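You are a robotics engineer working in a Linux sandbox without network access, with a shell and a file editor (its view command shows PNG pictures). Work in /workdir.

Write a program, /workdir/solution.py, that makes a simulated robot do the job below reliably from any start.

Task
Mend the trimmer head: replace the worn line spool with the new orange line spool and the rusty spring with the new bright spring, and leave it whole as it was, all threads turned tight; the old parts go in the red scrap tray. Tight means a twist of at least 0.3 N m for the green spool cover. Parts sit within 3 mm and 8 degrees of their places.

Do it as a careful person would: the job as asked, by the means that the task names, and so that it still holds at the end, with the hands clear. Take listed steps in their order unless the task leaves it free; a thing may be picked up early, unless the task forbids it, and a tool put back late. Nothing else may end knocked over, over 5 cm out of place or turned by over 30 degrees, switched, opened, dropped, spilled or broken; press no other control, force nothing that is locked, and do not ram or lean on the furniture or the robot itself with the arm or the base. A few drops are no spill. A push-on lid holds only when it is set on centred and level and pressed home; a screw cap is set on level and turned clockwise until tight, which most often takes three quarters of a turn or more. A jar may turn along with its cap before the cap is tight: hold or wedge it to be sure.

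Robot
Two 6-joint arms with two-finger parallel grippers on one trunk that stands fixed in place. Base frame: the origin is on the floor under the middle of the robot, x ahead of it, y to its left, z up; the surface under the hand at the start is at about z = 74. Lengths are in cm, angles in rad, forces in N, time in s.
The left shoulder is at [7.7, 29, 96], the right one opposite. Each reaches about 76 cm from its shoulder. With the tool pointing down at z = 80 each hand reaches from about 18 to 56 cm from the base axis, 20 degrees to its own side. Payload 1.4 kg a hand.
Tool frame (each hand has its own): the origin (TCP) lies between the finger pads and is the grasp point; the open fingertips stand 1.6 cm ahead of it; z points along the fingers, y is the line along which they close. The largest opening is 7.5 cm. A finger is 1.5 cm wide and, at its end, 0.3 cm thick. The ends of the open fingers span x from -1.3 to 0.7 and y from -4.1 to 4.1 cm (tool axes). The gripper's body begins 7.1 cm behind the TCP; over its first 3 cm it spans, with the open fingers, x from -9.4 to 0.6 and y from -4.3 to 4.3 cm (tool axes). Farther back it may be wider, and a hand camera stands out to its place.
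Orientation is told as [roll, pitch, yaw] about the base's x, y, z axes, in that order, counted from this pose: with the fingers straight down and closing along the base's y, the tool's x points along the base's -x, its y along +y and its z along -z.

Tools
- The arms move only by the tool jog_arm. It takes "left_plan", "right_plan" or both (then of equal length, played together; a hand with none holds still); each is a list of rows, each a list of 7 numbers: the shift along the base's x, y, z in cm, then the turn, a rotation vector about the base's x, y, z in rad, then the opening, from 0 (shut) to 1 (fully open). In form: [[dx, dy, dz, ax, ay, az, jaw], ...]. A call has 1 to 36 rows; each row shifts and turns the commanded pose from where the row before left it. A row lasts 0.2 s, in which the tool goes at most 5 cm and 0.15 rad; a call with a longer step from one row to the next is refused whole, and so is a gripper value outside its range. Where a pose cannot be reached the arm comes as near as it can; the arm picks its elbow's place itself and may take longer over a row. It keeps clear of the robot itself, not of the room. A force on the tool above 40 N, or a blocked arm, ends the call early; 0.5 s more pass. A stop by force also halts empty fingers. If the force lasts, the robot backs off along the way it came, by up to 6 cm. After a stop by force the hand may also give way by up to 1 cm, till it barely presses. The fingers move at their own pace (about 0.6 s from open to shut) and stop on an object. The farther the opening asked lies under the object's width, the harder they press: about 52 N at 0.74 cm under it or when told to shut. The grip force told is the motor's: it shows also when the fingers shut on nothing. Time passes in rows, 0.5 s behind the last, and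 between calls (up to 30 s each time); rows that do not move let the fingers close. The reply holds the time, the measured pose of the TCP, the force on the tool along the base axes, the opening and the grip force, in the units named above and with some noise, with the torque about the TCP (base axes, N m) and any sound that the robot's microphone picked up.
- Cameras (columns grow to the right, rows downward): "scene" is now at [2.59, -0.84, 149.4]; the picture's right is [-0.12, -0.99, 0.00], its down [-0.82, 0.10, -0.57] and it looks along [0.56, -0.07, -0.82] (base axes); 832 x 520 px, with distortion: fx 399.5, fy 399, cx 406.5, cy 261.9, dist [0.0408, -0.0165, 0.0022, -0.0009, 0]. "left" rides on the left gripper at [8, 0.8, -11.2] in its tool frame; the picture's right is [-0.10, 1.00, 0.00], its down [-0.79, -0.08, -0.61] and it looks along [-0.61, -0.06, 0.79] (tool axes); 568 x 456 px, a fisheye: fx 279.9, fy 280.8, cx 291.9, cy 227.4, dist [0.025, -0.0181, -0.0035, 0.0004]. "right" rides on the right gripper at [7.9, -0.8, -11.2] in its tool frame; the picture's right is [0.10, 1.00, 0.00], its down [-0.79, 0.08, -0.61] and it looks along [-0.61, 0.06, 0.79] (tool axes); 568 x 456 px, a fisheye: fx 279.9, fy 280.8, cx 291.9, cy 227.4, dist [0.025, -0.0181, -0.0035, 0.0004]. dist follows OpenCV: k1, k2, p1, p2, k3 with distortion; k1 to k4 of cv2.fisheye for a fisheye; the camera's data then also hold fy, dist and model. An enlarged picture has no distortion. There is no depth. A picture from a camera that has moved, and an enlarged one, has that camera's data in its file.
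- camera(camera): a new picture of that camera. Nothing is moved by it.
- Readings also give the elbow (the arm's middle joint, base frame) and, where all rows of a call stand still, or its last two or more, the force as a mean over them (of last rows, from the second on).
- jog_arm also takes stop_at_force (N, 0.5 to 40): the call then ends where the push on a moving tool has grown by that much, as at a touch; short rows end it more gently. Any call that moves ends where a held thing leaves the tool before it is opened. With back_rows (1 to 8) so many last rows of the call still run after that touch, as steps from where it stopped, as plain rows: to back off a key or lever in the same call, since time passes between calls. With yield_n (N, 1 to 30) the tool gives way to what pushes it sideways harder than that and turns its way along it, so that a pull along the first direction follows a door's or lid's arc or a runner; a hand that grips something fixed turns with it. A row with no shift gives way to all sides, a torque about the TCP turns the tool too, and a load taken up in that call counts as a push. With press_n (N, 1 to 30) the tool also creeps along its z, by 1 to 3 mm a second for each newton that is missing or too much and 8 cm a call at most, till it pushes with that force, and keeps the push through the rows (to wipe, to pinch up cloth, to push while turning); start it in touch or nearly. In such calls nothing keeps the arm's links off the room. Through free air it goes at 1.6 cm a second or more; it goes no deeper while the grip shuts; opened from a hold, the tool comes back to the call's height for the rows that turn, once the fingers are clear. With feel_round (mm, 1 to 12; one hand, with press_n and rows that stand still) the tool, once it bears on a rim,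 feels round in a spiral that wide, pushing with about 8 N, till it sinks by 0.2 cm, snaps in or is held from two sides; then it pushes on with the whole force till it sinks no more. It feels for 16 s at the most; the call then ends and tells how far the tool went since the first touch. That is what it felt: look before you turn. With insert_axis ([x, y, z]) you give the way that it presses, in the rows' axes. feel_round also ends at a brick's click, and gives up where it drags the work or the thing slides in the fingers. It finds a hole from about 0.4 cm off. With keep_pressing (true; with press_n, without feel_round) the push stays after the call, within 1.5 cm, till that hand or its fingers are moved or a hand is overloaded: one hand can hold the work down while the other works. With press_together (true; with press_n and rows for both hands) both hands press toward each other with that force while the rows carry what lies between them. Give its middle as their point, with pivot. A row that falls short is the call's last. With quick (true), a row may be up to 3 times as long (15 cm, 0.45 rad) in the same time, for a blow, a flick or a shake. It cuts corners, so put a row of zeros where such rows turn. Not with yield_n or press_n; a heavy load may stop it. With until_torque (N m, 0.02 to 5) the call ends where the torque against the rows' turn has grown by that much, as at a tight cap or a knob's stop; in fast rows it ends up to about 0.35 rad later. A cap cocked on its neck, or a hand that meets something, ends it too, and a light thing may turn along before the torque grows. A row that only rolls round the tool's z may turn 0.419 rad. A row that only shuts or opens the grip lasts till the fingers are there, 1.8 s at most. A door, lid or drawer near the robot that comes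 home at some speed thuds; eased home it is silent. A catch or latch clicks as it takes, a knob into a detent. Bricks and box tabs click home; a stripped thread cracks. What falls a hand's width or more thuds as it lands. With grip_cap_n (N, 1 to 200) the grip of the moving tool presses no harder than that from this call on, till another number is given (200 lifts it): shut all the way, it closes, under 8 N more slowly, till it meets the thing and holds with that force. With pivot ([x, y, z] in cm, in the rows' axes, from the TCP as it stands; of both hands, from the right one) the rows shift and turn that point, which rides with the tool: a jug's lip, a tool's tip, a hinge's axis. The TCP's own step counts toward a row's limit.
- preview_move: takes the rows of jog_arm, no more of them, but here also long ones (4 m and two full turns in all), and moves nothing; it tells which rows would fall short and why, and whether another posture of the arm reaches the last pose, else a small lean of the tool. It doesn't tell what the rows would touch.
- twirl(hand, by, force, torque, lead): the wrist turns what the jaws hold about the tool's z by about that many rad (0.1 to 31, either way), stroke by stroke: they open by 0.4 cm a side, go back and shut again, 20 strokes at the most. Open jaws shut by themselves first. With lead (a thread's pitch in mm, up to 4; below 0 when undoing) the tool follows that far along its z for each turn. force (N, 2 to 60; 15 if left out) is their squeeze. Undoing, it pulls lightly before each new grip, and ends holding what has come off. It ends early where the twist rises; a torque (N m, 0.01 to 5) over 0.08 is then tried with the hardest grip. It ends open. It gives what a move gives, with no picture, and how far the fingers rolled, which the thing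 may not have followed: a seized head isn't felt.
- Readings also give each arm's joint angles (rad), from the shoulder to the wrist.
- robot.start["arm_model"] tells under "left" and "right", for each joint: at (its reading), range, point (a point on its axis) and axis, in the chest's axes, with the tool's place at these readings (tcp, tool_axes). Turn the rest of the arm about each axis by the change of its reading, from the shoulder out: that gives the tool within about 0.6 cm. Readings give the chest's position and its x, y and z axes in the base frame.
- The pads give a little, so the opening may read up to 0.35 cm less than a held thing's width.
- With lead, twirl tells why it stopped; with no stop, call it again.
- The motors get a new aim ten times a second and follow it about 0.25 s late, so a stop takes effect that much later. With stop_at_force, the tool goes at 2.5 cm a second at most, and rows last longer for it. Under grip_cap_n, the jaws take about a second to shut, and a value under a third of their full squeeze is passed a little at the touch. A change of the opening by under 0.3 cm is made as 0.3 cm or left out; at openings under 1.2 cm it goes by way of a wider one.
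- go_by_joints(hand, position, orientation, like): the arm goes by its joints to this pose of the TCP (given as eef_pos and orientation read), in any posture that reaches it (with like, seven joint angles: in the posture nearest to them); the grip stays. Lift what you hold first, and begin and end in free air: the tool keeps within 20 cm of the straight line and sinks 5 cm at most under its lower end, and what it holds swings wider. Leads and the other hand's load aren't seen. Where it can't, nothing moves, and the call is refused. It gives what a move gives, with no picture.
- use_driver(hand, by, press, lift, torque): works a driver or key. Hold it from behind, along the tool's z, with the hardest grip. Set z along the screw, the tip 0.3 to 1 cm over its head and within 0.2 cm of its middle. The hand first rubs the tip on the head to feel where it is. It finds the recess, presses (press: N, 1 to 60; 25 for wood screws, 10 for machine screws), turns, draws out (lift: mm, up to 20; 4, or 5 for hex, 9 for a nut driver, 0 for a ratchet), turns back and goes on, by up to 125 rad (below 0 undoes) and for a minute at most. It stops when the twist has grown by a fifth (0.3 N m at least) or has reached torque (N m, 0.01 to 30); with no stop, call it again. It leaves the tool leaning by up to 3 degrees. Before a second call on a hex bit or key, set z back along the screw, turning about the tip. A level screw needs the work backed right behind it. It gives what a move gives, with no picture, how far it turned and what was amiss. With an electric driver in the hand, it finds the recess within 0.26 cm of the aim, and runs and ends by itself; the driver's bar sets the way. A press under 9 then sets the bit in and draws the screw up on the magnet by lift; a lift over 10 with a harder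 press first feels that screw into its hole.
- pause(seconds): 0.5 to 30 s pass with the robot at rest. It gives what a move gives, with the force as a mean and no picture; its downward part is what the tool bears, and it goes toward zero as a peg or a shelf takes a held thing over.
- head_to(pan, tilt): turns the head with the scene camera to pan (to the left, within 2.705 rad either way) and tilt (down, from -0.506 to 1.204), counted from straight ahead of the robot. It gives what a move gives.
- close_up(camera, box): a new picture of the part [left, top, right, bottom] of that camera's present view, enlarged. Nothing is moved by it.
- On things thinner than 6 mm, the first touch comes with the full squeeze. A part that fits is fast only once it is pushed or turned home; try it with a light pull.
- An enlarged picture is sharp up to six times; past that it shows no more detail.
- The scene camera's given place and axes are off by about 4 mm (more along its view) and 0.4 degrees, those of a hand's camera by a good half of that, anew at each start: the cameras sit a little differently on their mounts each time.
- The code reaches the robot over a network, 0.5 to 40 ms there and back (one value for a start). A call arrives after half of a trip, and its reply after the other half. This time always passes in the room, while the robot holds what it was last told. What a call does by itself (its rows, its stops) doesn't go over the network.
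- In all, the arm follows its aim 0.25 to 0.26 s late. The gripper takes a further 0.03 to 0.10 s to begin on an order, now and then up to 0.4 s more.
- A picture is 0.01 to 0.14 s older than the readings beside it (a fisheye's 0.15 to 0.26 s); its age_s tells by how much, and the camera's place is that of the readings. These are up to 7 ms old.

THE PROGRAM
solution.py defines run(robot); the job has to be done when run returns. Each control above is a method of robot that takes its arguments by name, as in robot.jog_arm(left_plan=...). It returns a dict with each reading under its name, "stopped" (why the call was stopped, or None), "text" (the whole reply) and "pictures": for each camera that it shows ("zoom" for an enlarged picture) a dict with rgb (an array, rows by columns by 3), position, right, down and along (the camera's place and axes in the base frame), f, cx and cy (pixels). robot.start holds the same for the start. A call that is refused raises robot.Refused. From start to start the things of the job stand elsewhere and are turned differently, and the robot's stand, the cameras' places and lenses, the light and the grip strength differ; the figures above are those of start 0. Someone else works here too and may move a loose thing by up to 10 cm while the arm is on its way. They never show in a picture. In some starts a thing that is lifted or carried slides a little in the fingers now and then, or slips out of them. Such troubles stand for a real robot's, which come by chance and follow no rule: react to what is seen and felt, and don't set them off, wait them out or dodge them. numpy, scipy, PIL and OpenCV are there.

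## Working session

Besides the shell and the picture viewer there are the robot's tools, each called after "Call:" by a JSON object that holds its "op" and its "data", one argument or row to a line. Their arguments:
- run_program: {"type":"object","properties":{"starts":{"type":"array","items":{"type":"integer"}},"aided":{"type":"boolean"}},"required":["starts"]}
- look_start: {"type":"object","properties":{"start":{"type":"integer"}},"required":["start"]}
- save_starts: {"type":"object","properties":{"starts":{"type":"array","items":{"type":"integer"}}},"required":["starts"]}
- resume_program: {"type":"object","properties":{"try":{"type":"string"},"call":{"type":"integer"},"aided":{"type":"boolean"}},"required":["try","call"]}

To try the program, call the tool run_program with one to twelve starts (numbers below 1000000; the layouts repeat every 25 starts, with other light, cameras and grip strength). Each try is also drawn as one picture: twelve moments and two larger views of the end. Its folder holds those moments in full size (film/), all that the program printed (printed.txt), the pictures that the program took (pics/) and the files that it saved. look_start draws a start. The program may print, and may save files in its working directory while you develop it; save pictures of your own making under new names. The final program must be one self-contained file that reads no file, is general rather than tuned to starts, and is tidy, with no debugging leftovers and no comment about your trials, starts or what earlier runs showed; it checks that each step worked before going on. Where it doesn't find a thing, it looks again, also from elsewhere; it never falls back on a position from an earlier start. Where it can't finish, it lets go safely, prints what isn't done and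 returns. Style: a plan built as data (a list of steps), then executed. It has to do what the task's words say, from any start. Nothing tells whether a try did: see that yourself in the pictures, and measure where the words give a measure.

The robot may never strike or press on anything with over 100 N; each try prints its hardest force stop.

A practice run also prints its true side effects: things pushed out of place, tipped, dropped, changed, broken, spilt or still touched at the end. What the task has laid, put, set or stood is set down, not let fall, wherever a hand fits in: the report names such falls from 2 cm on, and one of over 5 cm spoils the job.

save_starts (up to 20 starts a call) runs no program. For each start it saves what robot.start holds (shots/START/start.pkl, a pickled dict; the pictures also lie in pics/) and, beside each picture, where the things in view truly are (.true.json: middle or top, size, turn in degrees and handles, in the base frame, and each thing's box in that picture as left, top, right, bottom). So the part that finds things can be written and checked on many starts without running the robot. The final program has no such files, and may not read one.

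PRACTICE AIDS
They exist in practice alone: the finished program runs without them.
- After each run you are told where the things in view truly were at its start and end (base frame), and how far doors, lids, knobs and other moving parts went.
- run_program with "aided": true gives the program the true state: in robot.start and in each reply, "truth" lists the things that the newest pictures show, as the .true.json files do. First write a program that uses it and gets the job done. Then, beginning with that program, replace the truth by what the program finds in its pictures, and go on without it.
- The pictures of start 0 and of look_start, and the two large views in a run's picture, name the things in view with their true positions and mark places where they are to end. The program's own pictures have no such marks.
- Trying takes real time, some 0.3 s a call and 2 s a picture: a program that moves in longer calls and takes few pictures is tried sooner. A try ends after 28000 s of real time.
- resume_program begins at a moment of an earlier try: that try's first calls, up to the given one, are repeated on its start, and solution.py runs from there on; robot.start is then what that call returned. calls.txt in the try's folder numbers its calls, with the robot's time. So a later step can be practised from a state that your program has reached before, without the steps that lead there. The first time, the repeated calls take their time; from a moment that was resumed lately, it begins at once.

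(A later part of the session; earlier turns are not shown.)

```bash
cd /workdir/dev; cat s3.py
```

```text
# ---------------------------------------------------------------- the arms

class Chain:
    """The kinematics of an arm's six moving joints."""

    MOVING = [0, 1, 3, 4, 5, 6]
    LEAST_ELBOW_BEND = 0.4

    def __init__(self, model, chest):
        self.at = np.array(model['at'])[self.MOVING]
        self.low, self.high = (np.array(model['range'])[self.MOVING] + [0.03, -0.03]).T
        self.low[2] = self.LEAST_ELBOW_BEND
        self.points = np.array(model['point'])[self.MOVING] + chest
        self.axes = unit(np.array(model['axis'])[self.MOVING])
        self.tool = Pose(np.add(model['tcp'], chest), rotation(rotation_vector(np.transpose(model['tool_axes']))))

    def bearing(self, point):
        x, y, _ = point - self.points[0]
        return np.arctan2(y, x)

    def forward(self, joints):
        """The tool's pose, and how it changes with each joint."""
        link, axes, points = Pose(), [], []
        for axis, point, angle in zip(self.axes, self.points, joints - self.at):
            axes.append(link.R @ axis)
            points.append(link.place(point))
            turn = cv2.Rodrigues(axis * angle)[0]
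            link = link @ Pose(point - turn @ point, turn)
        tool = link @ self.tool
        return tool, np.hstack([np.cross(axes, tool.p - points), axes]).T

    def inverse(self, pose, joints=None):
        """The joint angles that come nearest to the pose, and whether they reach it."""
        if joints is None:
            joints = np.array([self.bearing(pose.p) * self.axes[0, 2], 0.9, 1.8, 0.6, np.pi / 2, 0])
        weight = np.array([1, 1, 1, 20, 20, 20])
        for _ in range(30):
            tool, slopes = self.forward(joints)
            miss = np.concatenate(tool.way_to(pose)) * weight
            if np.linalg.norm(miss) < 0.01:
                return joints, True
            slopes = slopes * weight[:, None]
            urge = slopes.T @ miss
            slopes = slopes * ~((joints <= self.low) & (urge < 0) | (joints >= self.high) & (urge > 0))
            step = np.linalg.solve(slopes.T @ slopes + np.eye(6), slopes.T @ miss)
            if np.abs(step).max() < 1e-4:
                break
            joints = np.clip(joints + step * min(1, 0.4 / np.abs(step).max()), self.low, self.high)
        return joints, np.linalg.norm(miss) < 0.05


class Arm:
    """An arm with soft joints. Each joint is aimed ahead of where it is to be by the lag that its friction causes."""

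    FRICTION_LAG = np.array([7, 26, 15, 13, 10, 10]) * 1e-3
    WIDEST = 7.5

    def __init__(self, robot, name):
        self.robot, self.name = robot, name
        self.chain = Chain(robot.start['arm_model'][name], robot.start['chest position'])
        self.camera = Camera(robot, name, self)
        self.note(robot.start)
        self.aim, self.lag, self.jaw = self.joints, self.FRICTION_LAG, 1.0
        self.error = Pose(-0.4 * UP)    # the shift and turn from the tool's pose as read to where it is seen
        self.load = None                # the grip on the part that is carried
        self.base = self.chain.points[0] * [1, 1, 0]
        aside = np.sign(self.base[1]) * 50 * DEG
        self.parking = Pose(self.base + 22 * radial(aside) + (TABLE_HEIGHT + 26) * UP, tool_axes(aside, 0))

    def note(self, reply):
        self.posture = dict(position=reply[self.name + '_eef_pos'], orientation=reply[self.name + '_orientation'],
                            like=reply[self.name + '_joint angles'])
        axes = Rotation.from_euler('xyz', self.posture['orientation']).as_matrix() @ FINGERS_DOWN
        self.read = Pose(self.posture['position'], axes)
        self.joints = self.chain.inverse(self.read, np.array(self.posture['like'])[Chain.MOVING])[0]
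        self.width, self.torque = reply[self.name + '_width'], np.array(reply[self.name + '_torque'])

    def corrected(self, read):
        return Pose(read.p + self.error.p, self.error.R @ read.R)

    @property
    def pose(self):
        return self.corrected(self.read)

    def correct(self, pose):
        """Takes it that the tool truly is at this pose."""
        self.error = Pose(pose.p - self.read.p, pose.R @ self.read.R.T)

    @property
    def strain(self):
        """How far the aim lies from the tool, beyond what friction accounts for."""
        lead = np.clip(self.aim - self.joints, -self.lag, self.lag)
        return np.linalg.norm(self.chain.forward(self.aim - lead)[0].p - self.read.p)

    def solve(self, pose, near=None):
        return self.chain.inverse(Pose(pose.p - self.error.p, self.error.R.T @ pose.R), near)

    def swing(self, start, end, shares):
        """Poses on the way from start to end on which all joints turn evenly."""
        first, last = self.solve(start)[0], self.solve(end)[0]
        return [self.corrected(self.chain.forward(first + k * (last - first))[0]) for k in shares]

    def can_reach(self, *poses):
        """Whether the arm gets to these poses in turn, with some play in its joints and clear of the robot."""
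        spare = np.array([0.05, 0.05, 0.2, 0.05, 0.05, 0.05])
        for pose in poses:
            joints, reached = self.solve(pose)
            if not reached or np.any((joints < self.chain.low + spare) | (joints > self.chain.high - spare)):
                return False
        way = self.swing(self.pose, poses[0], np.linspace(0, 1, 6)) + list(poses[1:])
        rows = [np.concatenate(a.way_to(b)).tolist() + [self.jaw] for a, b in zip(way, way[1:])]
        return 'fall short' not in self.robot.preview_move(**{self.name + '_plan': rows})['text']

    def rest(self):
        self.note(self.robot.pause(seconds=0.5))

    def relax(self):
        """Aims the motors at where the arm is, whatever their aim was."""
        with suppress(self.robot.Refused):
            reply = self.robot.go_by_joints(hand=self.name, **self.posture)
            self.aim = self.joints
            self.note(reply)

    def play(self, aims, still_rows=1, **options):
        rows, last = [], self.chain.forward(self.aim)[0]
        for aim in aims:
            pose = self.chain.forward(aim)[0]
            shift, turn = last.way_to(pose)
            count = int(max(np.linalg.norm(shift) / 4.9, np.linalg.norm(turn) / 0.145)) + 1
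            rows += [(np.r_[shift, turn] / count).tolist() + [self.jaw]] * count
            last, self.aim = pose, aim
        rows += [[0, 0, 0, 0, 0, 0, self.jaw]] * still_rows
        for k in range(0, len(rows), 36):
            reply = self.robot.jog_arm(**{self.name + '_plan': rows[k:k + 36]}, **options)
            self.note(reply)
            if reply['stopped'] or 'out of reach' in reply['text']:
                self.aim = self.joints
                raise Trouble(f"the {self.name} arm's move ended early: {reply['stopped'] or 'out of reach'}")

    def follow(self, poses):
        """Moves through the poses; gives the way that each joint last ran, or 0 where it hardly did."""
        joints, lead = self.joints, np.clip(self.aim - self.joints, -self.lag, self.lag)
        aims, run = [], np.zeros(6)
        for pose in poses:
            step = self.solve(pose, joints)[0] - joints
            joints, lead = joints + step, np.clip(lead + 8 * step, -self.lag, self.lag)
            run = np.where(run * step >= 0, run + step, step)
            aims.append(np.clip(joints + lead, self.chain.low, self.chain.high))
        self.play(aims, still_rows=2)
        return np.sign(run) * (np.abs(run) > 0.008)

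    def slide(self, pose, pace, path=Pose.line_to):
        """A move, eased at both ends, that may end in touch. The pace is in cm a row."""
        shift, turn = self.pose.way_to(pose)
        count = int(1.3 * max(np.linalg.norm(shift) / pace, np.linalg.norm(turn) / 0.11)) + 2
        phase = np.linspace(0, 2 * np.pi, count + 1)[1:]
        return self.follow(path(self.pose, pose, (phase - 0.6 * np.sin(phase)) / (2 * np.pi)))

    def go(self, pose, pace=3.0, path=Pose.line_to):
        """A move through free air. What it misses by corrects the reckoning of the lag."""
        heading = self.slide(pose, pace, path)
        if self.strain > 2:
            return self.ease_off(pose)
        self.lag = np.clip(self.lag + 0.15 * heading * (self.aim - self.joints - heading * self.lag),
                           0.6 * self.FRICTION_LAG, 1.6 * self.FRICTION_LAG)

    def ease_off(self, pose):
        """Stops pushing toward the pose, which is trouble unless the tool is nearly there."""
        self.play([self.joints])
        if np.linalg.norm(self.pose.p - pose.p) > 0.6:
            raise Trouble(f'something holds the {self.name} hand back')

    def settle(self, pose, within):
        """Nudges the joints until the tool is about that near to the pose. They move in jerks, so it grows lenient."""
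        weight = np.array([1, 1, 0.7, 8, 8, 5])
        for allowed in within + 0.015 * np.arange(12):
            shift, turn = self.pose.way_to(pose)
            if np.linalg.norm(shift * [1, 1, 0.5]) < allowed and np.linalg.norm(turn) < 0.025:
                break
            if self.strain > 1.2:
                return self.ease_off(pose)
            slopes = self.chain.forward(self.joints)[1] * weight[:, None]
            step = np.linalg.solve(slopes.T @ slopes + 20 * np.eye(6), slopes.T @ (np.r_[shift, turn] * weight))
            lead = self.aim - self.joints
            lead = np.clip(lead + 200 * self.FRICTION_LAG * step, np.minimum(lead, -self.lag), np.maximum(lead, self.lag))
            self.play([np.clip(self.joints + 0.8 * step + lead, self.chain.low, self.chain.high)])

    def has(self, grip):
        return self.jaw == 0 and abs(self.width - grip.width) < 0.45

    def shut(self, grip):
        self.jaw = 0.0
        self.play([], still_rows=3, grip_cap_n=grip.part.squeeze)
        if not self.has(grip):
            self.rest()
        if not self.has(grip):
            raise Trouble(f'the fingers shut to {self.width} cm, not on the {grip.part.name}')

    def open(self, width):
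        gripping = self.jaw == 0
        if gripping:
            self.play([self.joints])    # stop pushing first, or the arm springs forward
        self.jaw, self.load = min(width / self.WIDEST, 1.0), None
        self.play([], still_rows=2)
        if gripping:
            self.relax()


def hand_points(*openings):
    """Points that mark the room taken by the fingers, the gripper's body and its camera, in the tool's frame."""
    fingers = [(x * min(1, (2.4 - z) / 3), side * (opening / 2 + 0.3 + 0.15 * (1.6 - z)), z)
               for opening, x, side, z in product(openings, (-1.3, -0.3, 0.7), (-1, 1), 2.6 - np.geomspace(1, 9.7, 9))]
    body = product(np.linspace(-9.4, 0.6, 5), np.linspace(-4.5, 4.5, 5), (-7.1, -10))
    camera = product((6, 8, 10), (-2.8, 0, 2.8), (-9, -11.2, -13.5))
    return np.array([*fingers, *body, *camera])
```

```bash
cd /workdir/dev; cat s4.py
```

```text
# ---------------------------------------------------------------- what is on the table

CELL = 0.25
PLAN_XY = np.stack(np.meshgrid(np.arange(10, 105, CELL), np.arange(-90, 90, CELL), indexing='ij'), axis=-1)


def disc(width):
    size = 2 * round(width / CELL / 2) + 1
    return cv2.getStructuringElement(cv2.MORPH_ELLIPSE, (size, size))


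def wider_than(mask, width):
    return cv2.morphologyEx(mask.astype(np.uint8), cv2.MORPH_OPEN, disc(width))


def patches(mask):
    return cv2.findContours(mask.astype(np.uint8), cv2.RETR_EXTERNAL, cv2.CHAIN_APPROX_SIMPLE)[0]


def filled(outlines):
    return cv2.drawContours(np.zeros(PLAN_XY.shape[:2], np.uint8), outlines, -1, 1, cv2.FILLED) > 0


def inset(mask):
    """How far each cell lies inside the mask."""
    return CELL * cv2.distanceTransform(mask.astype(np.uint8), cv2.DIST_L2, 5)


def standing_out(score, shape):
    """By how much the score on a patch the size of the shape exceeds that around it."""
    return blurred(score, 0.6 * shape.radius / CELL) - blurred(score, 2 * shape.radius / CELL)


def is_black(view, pose):
    """Tells the empty housing from the worn spool, which has the same tint."""
    return np.median(view.sample(pose.place(0.8 * SPOOL.skin)[None]).max(axis=-1)) < 70


class Bench:
    """Finds the things on the table and keeps track of where they stand."""

    def __init__(self, robot):
        self.robot = robot
        self.camera = Camera(robot, 'scene')
        self.known = {}
        self.table = TABLE_HEIGHT
        self.gaze = None
        self.bare = self.worktop = np.ones(PLAN_XY.shape[:2], bool)
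        self.clutter = np.zeros(PLAN_XY.shape[:2])  # the height of what has nothing to do with the job

    @property
    def cells(self):
        return np.dstack([PLAN_XY, np.full(PLAN_XY.shape[:2], self.table)])

    def overview(self, pan=0.0):
        if pan != self.gaze:
            self.robot.head_to(pan=pan, tilt=0.95)
            self.robot.pause(seconds=0.5)
            self.gaze = pan
        view = self.camera.picture()
        mat = is_mat(blurred(view.sample(self.cells), 1)) > 0.5
        self.bare = cv2.morphologyEx(mat.astype(np.uint8), cv2.MORPH_CLOSE, disc(1.5)) > 0
        return view

    def map_worktop(self):
        mats = [patch for patch in patches(self.bare) if cv2.contourArea(patch) * CELL**2 > 300]
        if not mats:
            raise Trouble('the table is not to be seen')
        self.worktop = inset(filled([cv2.convexHull(np.vstack(mats))])) > 1

    def map_clutter(self, view):
        """Marks the large things on the mat that are not of the job, such as the leaflet, as steep and tall."""
        plan = view.sample(self.cells)
        other = self.worktop & ~self.bare & (is_green(plan) + is_orange(plan) + is_red(plan) < 0.5)
        other &= ~BOARD.shape.holds(self.known[BOARD].local(self.cells), 2.5)
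        other = wider_than(filled(patches(wider_than(other, 1))), 3)
        large = filled([patch for patch in patches(other) if cv2.contourArea(patch) * CELL**2 > 100])
        self.worktop, self.clutter = self.worktop & ~large, np.minimum(4 * inset(large), 30)

    def candidates(self, view, thing):
        """Poses, likeliest first, on whose line of sight the thing may be."""
        if thing.shape is SPRING:
            in_cup = self.known[BOARD].place(2.3 * circle(5) + (CUP.z[0] + 1) * UP)
            in_tray = self.known[TRAY].place(list(product((0, -5, 5), (-2.4, 2.4, -7.2, 7.2), [1.4])))
            return [Pose(p) for p in (*self.busy_spots(view), *in_cup, *in_tray)]
        coloured = thing.colour(blurred(view.sample(self.cells), 1)) * self.worktop
        if thing in PARTS:
            return [Pose(p) for p in self.peaks(standing_out(coloured, thing.shape) * self.worktop)]
        found = []
        for patch in patches(wider_than(coloured > 0.5, 1)):
            corners = PLAN_XY[0, 0] + CELL * cv2.boxPoints(cv2.minAreaRect(patch))[:, ::-1]
            short, long = sorted(np.diff(corners[:3], axis=0), key=np.linalg.norm)
            sizes = np.linalg.norm([short, long], axis=1)
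            misfit = np.abs(np.log((sizes + CELL) / thing.shape.footprint)).sum()
            yaw = (np.arctan2(short[1], short[0]) + np.pi / 2) % np.pi - np.pi / 2
            if misfit < 1.5:
                found.append((misfit, Pose([*corners.mean(axis=0), self.table], rotation(yaw * UP))))
        return [pose for _, pose in sorted(found, key=lambda pair: pair[0])[:3]]

    def busy_spots(self, view):
        """Where edges crowd on a patch the size of a spring."""
        edges = np.linalg.norm(edge_field(view.rgb), axis=2)
        edges = view.sample(self.cells, blurred(edges, 0.7))
        edges = cv2.morphologyEx(cv2.morphologyEx(edges, cv2.MORPH_CLOSE, disc(0.5)), cv2.MORPH_OPEN, disc(1.5))
        on_mat = blurred(is_mat(view.sample(self.cells)), 2 / CELL)
        return self.peaks(standing_out(edges, SPRING) * self.worktop * (0.5 + on_mat**3))

    def peaks(self, score):
        top = (score == cv2.dilate(score, disc(5))) & (score > 0.015)
        return self.cells[top][np.argsort(-score[top])[:8]]

    def support(self, thing, point):
        """The height of what the thing would rest on there."""
        if thing in PARTS and BOARD in self.known:
            from_head = apart(point, self.known[BOARD].p)
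            if from_head < CUP.radius:
                return self.table + (thing.seat if thing.shape is SPRING or from_head < 0.8 else HOUSING.height)
            for under, height in ((BOARD, BOARD.shape.height), (TRAY, TRAY_HOLLOW.low[2])):
                if under in self.known and under.shape.holds(self.known[under].local(point) * [1, 1, 0] + UP):
                    return self.table + height
        return self.table

    def grounded(self, view, thing, point, rise):
        """The point on the same line of sight that is so high over the thing's support."""
        level = self.table + (thing.seat if thing in PARTS else 0)
        for _ in range(2):
            level = self.support(thing, view.at_level(point, level + rise))
        return view.at_level(point, level + rise)

    def inspect(self, camera, thing, guess, enough):
        """Whether a close-up shows the thing near the guess: as guessed with enough of a match, or fallen over."""
        shape, middle = thing.shape, thing.middle(guess)
        view = camera.close_up(middle, shape.radius + 3)
        slack, tilt = (1.0, 0.1) if camera.arm else (0.6, 0.03)
        trials = [(guess.R, slack, tilt, enough, 1.0), (guess.aligned(Pose()).R, 1.2, tilt, enough, 1.0)]
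        trials += [(axes, shape.STRAY, 0.3, shape.FAIR_MATCH, 0.8) for axes in shape.fallen]
        best, credit = None, 0.0
        for axes, slack, tilt, needed, odds in trials:
            pose, match = shape.fit(view, thing.colour, thing.around(middle, axes), slack, tilt)
            if match >= needed and not (thing is OLD_SPOOL and is_black(view, pose)):
                earned = odds * match * shape.credence(view, pose)
                if earned > credit:
                    best, credit = pose, earned
            if credit >= shape.GOOD_MATCH:
                break
        if best:
            self.record(view, thing, best)
        return best is not None

    def search(self, camera, view, thing):
        """Whether the thing is found in the view."""
        for spot in self.candidates(view, thing):
            guess = thing.around(self.grounded(view, thing, spot.p, thing.shape.height / 2), spot.R)
            with suppress(OutOfView):
                if self.inspect(camera, thing, guess, thing.shape.FAIR_MATCH):
                    return True
        return False

    def confirm(self, thing):
        """Whether the thing is where it was last seen or put."""
        if self.gaze != 0:
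            self.overview()
        return thing in self.known and self.inspect(self.camera, thing, self.known[thing], thing.shape.LEAST_MATCH)

    def record(self, view, thing, pose):
        """Notes a sighting. Distance is seen poorly, so the thing is put on its support unless it clearly perches."""
        if thing is BOARD:
            self.table = pose.p[2]
        if thing in PARTS:
            axes = pose.R if pose.tilt > 5 * DEG else np.eye(3)
            rise = thing.middle(thing.resting(np.zeros(3), axes))[2]
        else:
            axes, rise = rotation(rotation_vector(pose.R) * UP), thing.shape.height / 2
        seen = thing.middle(pose)
        middle = self.grounded(view, thing, seen, rise)
        perches = thing.shape in (SPOOL, CAP) and (abs(seen[2] - middle[2]) > 1.2 or pose.tilt > 5 * DEG)
        self.known[thing] = thing.around(seen if perches else middle, axes)

    def is_on_board(self, point):
        return apart(point, self.known[BOARD].p) < 6

    def seat_of(self, part):
        return Pose(self.known[BOARD].p).raised(part.seat)

    def place_of(self, part):
        """'head' or 'mat' where the part stands properly there, 'tray' where it is in the tray, else None."""
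        pose = self.known[part]
        if TRAY_HOLLOW.holds(self.known[TRAY].local(part.middle(pose)) + 4 * UP, -0.7 * part.shape.radius):
            return 'tray'
        if pose.tilt < 5 * DEG:
            if np.linalg.norm(pose.p - self.seat_of(part).p) < (0.8 if part is COVER else 0.45):
                return 'head'
            if abs(pose.p[2] - self.table) < 0.5:
                return 'mat'
        return None

    def blocked(self, points, margin, but=None):
        """Whether any of the points comes within the margin of the table or of something on it."""
        cell = np.clip((points[:, :2] - PLAN_XY[0, 0]) / CELL, 0, np.subtract(self.clutter.shape, 1)).astype(int)
        hit = points[:, 2] < self.table + self.clutter[tuple(cell.T)] + margin
        for thing, pose in self.known.items():
            if thing is not but:
                local = pose.local(points)
                inside = thing.shape.holds(local, margin)
                if thing is TRAY:
                    inside &= ~TRAY_HOLLOW.holds(local, -margin)
                if thing is BOARD:
                    inside |= HOUSING.holds(local, np.maximum(margin, 0.3)) & ~CUP.holds(local, -margin)
                    inside |= POST.holds(local, margin)
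                hit |= inside
        return hit.any()

    def room(self, points, part):
        """The gap that the part would leave to the nearest other part, at each of the points."""
        gaps = [apart(points, other.middle(self.known[other])) - other.shape.radius
                for other in PARTS if other is not part and other in self.known]
        return np.min(gaps, axis=0) - part.shape.radius

    def spots(self, part, place):
        """Where the part can stand in that place, best first."""
        if place == 'head':
            return [self.seat_of(part)]
        if place == 'tray':
            local = np.array(list(product(range(-5, 6), range(-8, 9), [TRAY_HOLLOW.low[2]])))
            points = self.known[TRAY].place(local)
            to_wall = np.min(TRAY_HOLLOW.high[:2] - np.abs(local[:, :2]), axis=1) - part.shape.radius
            room = np.minimum(to_wall, self.room(points, part))
            cost = apart(points, self.known[BOARD].p) - 20 * np.minimum(room, 6 - part.shape.radius)
            usable = room > 0.8
        else:
            points, head = self.cells[::12, ::12].reshape(-1, 3), self.known[BOARD].p
            room = np.minimum(inset(self.bare)[::12, ::12].ravel() - part.shape.radius, self.room(points, part))
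            handy = head - 14 * unit(head * [1, 1, 0])
            cost = apart(points, handy) + 0.3 * apart(points, self.known[part].p) - 2 * np.minimum(room, 6)
            usable = room > 3
        return [Pose(p) for p in points[usable][np.argsort(cost[usable])[:25]]]
```

```bash
cd /workdir/dev; cat s5.py
```

```text
# ---------------------------------------------------------------- handling

HOVER = 4.5             # height over a grasp from which the hand looks
ATTEMPTS = 6
TIGHT = 0.45            # N m beyond the twist of free running, which leaves room for the reading's error
COLLAR = COVER.grip(23)
BENEATH = {NEW_SPOOL: NEW_SPRING, COVER: NEW_SPOOL}


@dataclass(frozen=True)
class Route:
    """One carry. The part's poses at its two ends are spun to suit the arm."""

    arm: Arm
    grip: Grip
    first: Pose
    last: Pose


class Job:
    def __init__(self, robot):
        self.bench = Bench(robot)
        self.known = self.bench.known
        self.arms = [Arm(robot, 'left'), Arm(robot, 'right')]
        self.wary = False       # whether the present step has met with trouble

    # ------------------------------------------------------------ getting about

    def travel(self, arm, goal, lowest=0):
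        """Up, across and down, no higher than it takes to clear what stands between."""
        points, part = hand_points(max(arm.width, 0)), arm.load and arm.load.part
        if part:
            points = np.vstack([points, arm.load.tool.local(part.shape.skin)])
        floor, ceiling = self.bench.table + lowest, self.bench.table + 18
        for level in np.arange(np.clip(min(arm.pose.p[2], goal.p[2]), floor, ceiling), ceiling + 0.1, 0.5):
            start, end = (pose.raised(max(0, level - pose.p[2])) for pose in (arm.pose, goal))
            swept = np.vstack([pose.place(points) for pose in arm.swing(start, end, np.linspace(0, 1, 40))])
            if not self.bench.blocked(swept, 1.5, but=part):
                break
        for pose, pace, path in ((start, 0.8, Pose.line_to), (end, 3.0, arm.swing), (goal, 1.2, Pose.line_to)):
            shift, turn = arm.pose.way_to(pose)
            if np.linalg.norm(shift) > 0.4 or np.linalg.norm(turn) > 0.05:
                arm.go(pose, pace, path)

    def park(self):
        for arm in self.arms:
            if np.linalg.norm(arm.pose.p - arm.parking.p) > 2:
                self.travel(arm, arm.parking, lowest=11)

    def nearest_first(self, point):
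        return sorted(self.arms, key=lambda arm: apart(point, arm.base))

    # ------------------------------------------------------------ looking

    def views(self):
        """Pictures of the table: straight ahead, with the head turned, then from each hand held over it."""
        for pan in (0.0, 0.3, -0.3):
            yield self.bench.camera, self.bench.overview(pan)
        for arm in self.arms:
            for yaw in np.sign(arm.base[1]) * np.array([20, -15, -50]) * DEG:
                point = arm.base + 40 * radial(yaw) + (self.bench.table + 20) * UP
                self.travel(arm, Pose(point, tool_axes(yaw, 0)))
                yield arm.camera, arm.camera.picture()
            self.park()

    def find(self, *things):
        """Looks, with the arms out of the way, where these things are now."""
        for thing in things:
            self.park()
            if not self.bench.confirm(thing):
                if not any(self.bench.search(camera, view, thing) for camera, view in self.views()):
                    raise Trouble(f'the {thing.name} is not to be seen')
        self.park()

    def examine(self, part):
        """One view of a part that may have fallen can mislead, so a hand looks at it from above as well."""
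        over = Pose(part.middle(self.known[part])).raised(2 * part.shape.radius + 2)
        for lean, arm in product((-10, 5, 20, 40), self.nearest_first(over.p)):
            stance = self.stance(arm, part.grip(lean), over)
            if stance:
                arm.open(Arm.WIDEST)
                self.travel(arm, stance @ part.grip(lean).tool)
                if self.bench.is_on_board(over.p):
                    self.take_bearings(arm)
                self.bench.inspect(arm.camera, part, self.known[part], part.shape.FAIR_MATCH)
                return self.park()

    def seen_frame(self, arm, view, landmark):
        """What carries poses near the landmark from where they are known to where the hand sees them."""
        seen = landmark.fit(view, self.known[landmark], slack=1.2)
        if not seen:
            raise Trouble(f'the {arm.name} hand does not see the {landmark.name} where it was')
        return seen @ self.known[landmark].inverse()

    def take_bearings(self, arm):
        """Corrects the arm's readings by how its camera sees the board; gives that view."""
        view = arm.camera.close_up(self.known[BOARD].p + 2 * UP, 10)
        correction = self.seen_frame(arm, view, BOARD).inverse()
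        arm.correct(correction @ arm.pose)
        view.pose = correction @ view.pose
        return view

    def sight(self, arm, part, guess, slack, tilt=0.1):
        """The guess, moved to where the hand's camera shows the part."""
        view = arm.camera.close_up(part.middle(guess), part.shape.radius + 2.5 + slack)
        for shift in (np.zeros(3), *1.5 * slack * circle(6)):
            seen = part.fit(view, Pose(guess.p + shift, guess.R), slack, tilt)
            if seen:
                return guess.aligned(seen)
        raise Trouble(f'the {arm.name} hand does not see the {part.name} where it was')

    def feel_load(self, arm):
        if not arm.has(arm.load):
            raise Trouble(f'the {arm.load.part.name} has slipped from the grip')

    def check_load(self, arm):
        """Sees how the load sits between the fingers, which let it slide and tip in one plane."""
        self.feel_load(arm)
        meant = arm.load.tool.inverse()
        seen = self.sight(arm, arm.load.part, arm.pose @ meant, slack=0.5)
        seen = arm.pose.inverse() @ seen
        tipped = rotation(meant.way_to(seen)[1] * [0, 1, 0])
        arm.load = replace(arm.load, tool=Pose(seen.p, tipped @ meant.R).inverse())

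    # ------------------------------------------------------------ choosing how to hold

    def stance(self, arm, grip, pose, tip=0, tight=False):
        """The pose, spun (and tipped by so many degrees) so that the arm can hold the part there; or None."""
        bearing = arm.chain.bearing(pose.p)
        easy = tool_axes(bearing, 20 * DEG)
        pose = Pose().spun(np.arctan2(pose.R[1, 2], pose.R[0, 2]) if pose.tilt > DEG else bearing).aligned(pose)
        tipped = grip.part.resting(np.zeros(3), rotation([0, tip * DEG, 0]))
        options = sorted((pose.spun(k * 15 * DEG) @ tipped for k in range(24)),
                         key=lambda option: -np.sum((option @ grip.tool).R * easy))[:15]
        for spare, margin in ((0, 0.1), (0, -0.1), (0, -0.3)) if tight else ((2, 0.3), (0, 0.3)):
            points = hand_points(*np.linspace(grip.width, grip.opening + spare, 4))
            for option in list(options):
                tool = option @ grip.tool
                if not self.bench.blocked(tool.place(points), margin - 0.05 * np.minimum(points[:, 2], 0), grip.part):
                    if arm.can_reach(tool.raised(HOVER), tool):
                        return option
                    options.remove(option)
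        return None

    def route(self, grips, pose, goals, tips=(0,), tight=False):
        """A way to take the part from the pose to one of the goals in one of the grips, or None."""
        begun = []
        for grip, arm, side in product(grips, self.nearest_first(self.known[BOARD].p), grips[0].part.alike(pose)):
            grip = grip.narrowed() if tight else grip
            first = self.stance(arm, grip, side, tight=tight)
            if first:
                begun.append((arm, grip, first))
                for goal in goals:
                    last = self.stance(arm, grip, goal, tips[0])
                    if last:
                        return Route(arm, grip, first, last)
        for tip, (arm, grip, first), goal in product(tips[1:], begun, goals):
            last = self.stance(arm, grip, goal, tip)
            if last:
                return Route(arm, grip, first, last)
        return None

    def choices(self, part, place):
        """Where a carry toward the place may end, with its grips, goals and tips; the most direct first."""
        def laid(spots):
            return [part.resting(spot.p, rotation(np.pi / 2 * radial(heading * DEG)))
                    for spot in spots[:3] for heading in (-90, -45, -135, 0, 180)]

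        tilt, goals = self.known[part].tilt, self.bench.spots(part, place)[:6]
        usual, other = part.usual_grips(), part.awkward_grips()
        yield place, usual, goals, [0]
        if place == 'tray':
            yield place, other, laid(goals) if tilt > 45 * DEG else goals, [0]
        stops = list(islice((spot for spot in self.bench.spots(part, 'mat') if self.route(usual, spot, goals)), 5))
        yield 'mat', other, stops, sorted(range(-part.steady, part.steady + 1, 10), key=abs) if tilt > DEG else [0]
        if tilt > DEG and part is not COVER:
            yield 'mat', other, laid(stops), [0]

    def next_leg(self, part, place):
        for tight in (False, True):
            for stop, grips, goals, tips in self.choices(part, place):
                route = self.route(grips, self.known[part], goals, tips, tight)
                if route:
                    return stop, route
        raise Trouble(f'no hand can take the {part.name} from where it is to the {place}')

    # ------------------------------------------------------------ taking up and setting down

    def pick(self, arm, grip, pose):
        seated = self.bench.place_of(grip.part) == 'head'
        arm.open(grip.opening)
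        self.travel(arm, (pose @ grip.tool).raised(HOVER))
        for slack, height in ((1.0, 2.2), (0.4, 0)):
            if self.bench.is_on_board(pose.p):
                self.take_bearings(arm)
            if not seated:
                pose = self.sight(arm, grip.part, pose, slack)
            if apart(arm.pose.p, (pose @ grip.tool).p) > 0.4 + 0.2 * height:
                arm.go((pose @ grip.tool).raised(height + 2), pace=0.7)
            arm.go((pose @ grip.tool).raised(height), pace=0.6)
        arm.settle(pose @ grip.tool, 0.1)
        arm.shut(grip)
        arm.go(arm.pose.raised(3), pace=0.35)
        arm.load = grip

    def release(self, arm, spot):
        self.feel_load(arm)
        self.known[arm.load.part] = spot
        arm.open(arm.load.opening)
        arm.go(arm.pose.raised(HOVER), pace=0.8)

    def insert(self, arm, seat):
        """Lines the load up over the head and lowers it into its seat."""
        part = arm.load.part
        over = seat.raised(part.entry - part.seat + 0.5)
        self.travel(arm, (over @ arm.load.tool).raised(1.8))
        for attempt in range(ATTEMPTS):
            for _ in range(4):
                self.take_bearings(arm)
                self.check_load(arm)
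                shift, turn = arm.pose.way_to(over @ arm.load.tool)
                near = np.linalg.norm(shift * [1, 1, 0.5]) < 0.25 and np.linalg.norm(turn) < 0.04
                if not near:
                    arm.go(over @ arm.load.tool, pace=0.4)
                arm.settle(over @ arm.load.tool, 0.07)
                if near:
                    break
            arm.slide((seat @ arm.load.tool).raised(-0.4 - 0.3 * attempt), pace=0.3)
            if arm.pose.p[2] - (seat @ arm.load.tool).p[2] < 0.3:
                return self.release(arm, seat)
            arm.slide((over @ arm.load.tool).raised(1), pace=0.5)
        raise Trouble(f'the {part.name} does not go into its seat')

    def set_down(self, arm, spot, place):
        """Looks at the spot once more, and lowers the load until it is borne."""
        self.travel(arm, (spot @ arm.load.tool).raised(HOVER))
        self.check_load(arm)
        view, tool = arm.camera.picture(), spot @ arm.load.tool
        if place == 'tray':
            tool = self.seen_frame(arm, view, TRAY) @ tool
        elif not self.is_bare(view, arm, spot):
            self.bench.bare &= apart(self.bench.cells, spot.p) > 3
            raise Trouble(f'something is in the way of the {arm.load.part.name}')
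        arm.go(tool.raised(1.2), pace=1.0)
        arm.settle(tool.raised(1.2), 0.2)
        self.lower(arm, tool, 3)
        self.release(arm, spot)

    @staticmethod
    def is_bare(view, arm, spot):
        shape = arm.load.part.shape
        points = np.vstack([spot.p + r * circle(int(8 * r)) for r in np.arange(0.5, shape.radius + 1.5, 0.7)])
        rays = arm.pose.local(points[:, None] + (view.pose.p - points)[:, None] * np.linspace(0, 1, 40)[:, None])
        fingers = Block(2, arm.width + 2, 1.6, floor=-8)
        hidden = (shape.holds(arm.load.tool.place(rays), 0.5) | fingers.holds(rays, 0.7)).any(axis=1)
        colours = view.sample(points[None], blurred(view.rgb, 2))[0]
        return np.sum((is_mat(colours) < 0.3) & colours.any(axis=1) & ~hidden) < 6

    @staticmethod
    def lower(arm, tool, deepest):
        """Lowers the tool to this pose and on, until what it holds stops it."""
        for depth in np.arange(0.6, deepest, 0.7):
            arm.slide(tool.raised(-depth), pace=0.3)
            if arm.pose.p[2] > tool.p[2] - depth + 0.45:
                return
        raise Trouble(f'the {arm.load.part.name} meets nothing to stand on')

    def set_aside(self, arm):
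        part = arm.load.part
        for spot in self.bench.spots(part, 'mat'):
            last = self.stance(arm, arm.load, spot)
            if last:
                return self.set_down(arm, last, 'mat')
        self.put_straight_down(arm)

    def beneath_hand(self, arm):
        point = arm.pose.p * [1, 1, 0]
        return Pose(point).raised(self.bench.support(arm.load.part, point))

    def put_straight_down(self, arm):
        self.lower(arm, arm.pose, arm.pose.p[2] - self.bench.table + 1)
        self.release(arm, self.beneath_hand(arm))

    def let_go(self, put_down=set_aside):
        """Sets down what the hands still carry, opens them and takes them away."""
        for arm in self.arms:
            arm.rest()
            arm.relax()
            if arm.load and arm.has(arm.load):
                put_down(self, arm)
            elif arm.jaw == 0:
                if arm.load:
                    self.known[arm.load.part] = self.beneath_hand(arm)
                arm.open(max(arm.width, 0) + 2)
        self.park()

    # ------------------------------------------------------------ turning the cover

    def collar_pose(self, arm, height, yaw):
        head = self.known[BOARD].p
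        return Pose(head).raised(height).spun(arm.chain.bearing(head) + yaw) @ COLLAR.tool

    def reach_over_cover(self):
        """Brings the nearer hand over the head; gives its arm, and how far it can turn to either side."""
        arm = self.nearest_first(self.known[BOARD].p)[0]
        arm.open(COLLAR.opening)
        self.travel(arm, self.collar_pose(arm, COVER.seat + HOVER, 0))
        self.take_bearings(arm)
        arm.go(self.collar_pose(arm, COVER.seat + 2.5, 0), pace=1.0)
        for span in np.arange(72, 10, -6) * DEG:
            ends = [self.collar_pose(arm, COVER.seat, yaw) for yaw in (-span, span)]
            if all(arm.can_reach(end.raised(HOVER), end) and
                   not self.bench.blocked(end.place(hand_points(COLLAR.opening)), 0.5, COVER) for end in ends):
                return arm, span
        raise Trouble('the head is out of reach')

    def take_collar(self, arm, height, yaw):
        """Goes round above the cover with open fingers and grips it; gives the height at which it is seen."""
        arm.go(self.collar_pose(arm, height + 2, yaw))
        height = self.cover_height(arm, height)
        if apart(arm.pose.p, self.collar_pose(arm, height, yaw).p) > 0.6:
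            arm.go(self.collar_pose(arm, height + 2, yaw), pace=0.7)
        arm.go(self.collar_pose(arm, height, yaw), pace=0.7)
        arm.settle(self.collar_pose(arm, height, yaw), 0.12)
        arm.shut(COLLAR)
        return height

    @staticmethod
    def leave_collar(arm):
        arm.open(COLLAR.opening)
        arm.go(arm.pose.raised(2), pace=0.8)

    def cover_height(self, arm, height):
        head = Pose(self.known[BOARD].p)
        cover = COVER.fit(self.take_bearings(arm), head.raised(height), slack=0.5, tilt=0.05)
        if not cover or apart(cover.p, head.p) > 0.7 or cover.tilt > 8 * DEG:
            raise Trouble('the cover does not sit square on the head')
        return cover.p[2] - head.p[2]

    def turn_cover(self, arm, yaw, rise):
        """Turns the held cover to this yaw with a light pull or push; gives the twist that is felt."""
        pinch = Pose(PINCH * UP)
        start = arm.pose @ pinch
        end = Pose(start.p, self.collar_pose(arm, 0, yaw).R)
        turn = start.way_to(end)[1][2]
        shares = np.linspace(0, 1, int(abs(turn) / (4 * DEG)) + 2)[1:]
        arm.follow([pose.raised(rise) @ pinch.inverse() for pose in start.line_to(end, shares)])
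        if not arm.has(COLLAR):
            raise Trouble('the fingers have slipped off the cover')
        return -np.sign(turn) * arm.torque[2]

    def unscrew(self):
        """Turns the cover, stroke by stroke, until it lifts off, and sets it aside."""
        self.park()
        self.bench.overview()
        arm, span = self.reach_over_cover()
        height = COVER_HOME
        for stroke in range(int(4 * np.pi / span)):
            height = self.take_collar(arm, height, -span)
            gripped_at = arm.pose.p[2]
            for yaw in np.linspace(-span, span, 7)[1:]:
                twist = self.turn_cover(arm, yaw, rise=0.4)
                if arm.pose.p[2] > gripped_at + 0.6 or (stroke and twist > 0.6):
                    break
            turned = arm.pose
            arm.slide(turned.raised(1.5), pace=0.3)
            if arm.pose.p[2] > gripped_at + 0.9:
                arm.load = COLLAR
                arm.go(turned.raised(gripped_at + HOVER - turned.p[2]), pace=0.4)
                return self.set_aside(arm)
            self.leave_collar(arm)
        raise Trouble('the cover does not come off')

    # ------------------------------------------------------------ the steps

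    def survey(self):
        view = self.bench.overview()
        self.bench.map_worktop()
        self.find(BOARD)
        self.bench.map_clutter(view)
        self.find(TRAY, COVER, NEW_SPOOL, NEW_SPRING)
        for part in (OLD_SPOOL, OLD_SPRING):
            self.known[part] = self.bench.seat_of(part)

    def take_off_cover(self):
        self.find(COVER)
        if self.bench.place_of(COVER) == 'head':
            self.unscrew()
        self.bring(COVER, 'mat')

    def bring(self, part, place):
        """Carries the part, by way of the mat where need be, until it is seen in the place."""
        for _ in range(ATTEMPTS):
            self.find(*[TRAY] * (place == 'tray'), part)
            if self.bench.place_of(part) == place:
                return
            if place == 'head' and part in BENEATH and self.bench.place_of(part) == 'mat':
                self.bring(BENEATH[part], place)
            self.find(*[other for other in PARTS if other is not part and self.bench.place_of(other) == 'mat'])
            self.bench.overview()
            if self.wary and self.bench.place_of(part) != 'head':
                self.examine(part)
            stop, route = self.next_leg(part, place)
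            self.pick(route.arm, route.grip, route.first)
            if stop == 'head':
                self.insert(route.arm, route.last)
            else:
                self.set_down(route.arm, route.last, stop)
        raise Trouble(f'the {part.name} is not yet in its place')

    def screw_cover_on(self):
        self.bring(COVER, 'head')
        arm, span = self.reach_over_cover()
        height, felt = COVER.seat, [0.2]
        for _ in range(int(4 * np.pi / span)):
            height = self.take_collar(arm, height, span)
            yaw, gain = span, 0
            while yaw > -span + DEG and gain < TIGHT:
                yaw = max(-span, yaw - (12 if gain < 0.1 else 4) * DEG)
                felt.append(self.turn_cover(arm, yaw, rise=-0.3))
                gain = felt[-1] - np.clip(np.median(felt), 0.1, 0.3)
            self.leave_collar(arm)
            if gain >= TIGHT:
                if self.cover_height(arm, height) < COVER_HOME + 0.25:
                    return
                self.unscrew()
                raise Trouble('the cover bound before it was home')
        raise Trouble('the cover does not get tight')

    def check_all(self):
        for part, place in ((OLD_SPOOL, 'tray'), (OLD_SPRING, 'tray')):
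            self.bring(part, place)
        self.find(COVER)
        if self.bench.place_of(COVER) != 'head':
            raise Trouble('the cover is not on the head')


# ---------------------------------------------------------------- the plan

PLAN = [
    ('find the head, the tray and the new parts', Job.survey),
    ('unscrew the cover and set it aside', Job.take_off_cover),
    ('put the worn spool in the scrap tray', Job.bring, OLD_SPOOL, 'tray'),
    ('put the rusty spring in the scrap tray', Job.bring, OLD_SPRING, 'tray'),
    ('set the bright spring on its post', Job.bring, NEW_SPRING, 'head'),
    ('set the orange spool over the spring', Job.bring, NEW_SPOOL, 'head'),
    ('set the cover on and screw it tight', Job.screw_cover_on),
    ('take the hands away and look the work over', Job.check_all),
]


def carry_out(job, title, step, *arguments):
    """Each step begins by looking how things stand, so after trouble it is simply taken again."""
    for attempt in range(ATTEMPTS):
        job.wary = attempt > 0
        try:
            job.let_go()
            step(job, *arguments)
            return True
        except (Trouble, job.bench.robot.Refused) as trouble:
            print(f'Trouble in "{title}": {trouble}')
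    return False


def run(robot):
    job = Job(robot)
    for number, entry in enumerate(PLAN):
        if not carry_out(job, *entry):
            for put_down in (Job.set_aside, Job.put_straight_down):
                with suppress(Trouble, robot.Refused):
                    job.let_go(put_down)
            print('Not done: ' + '; '.join(title for title, *_ in PLAN[number:]))
            return
        print('Done: ' + entry[0])
```

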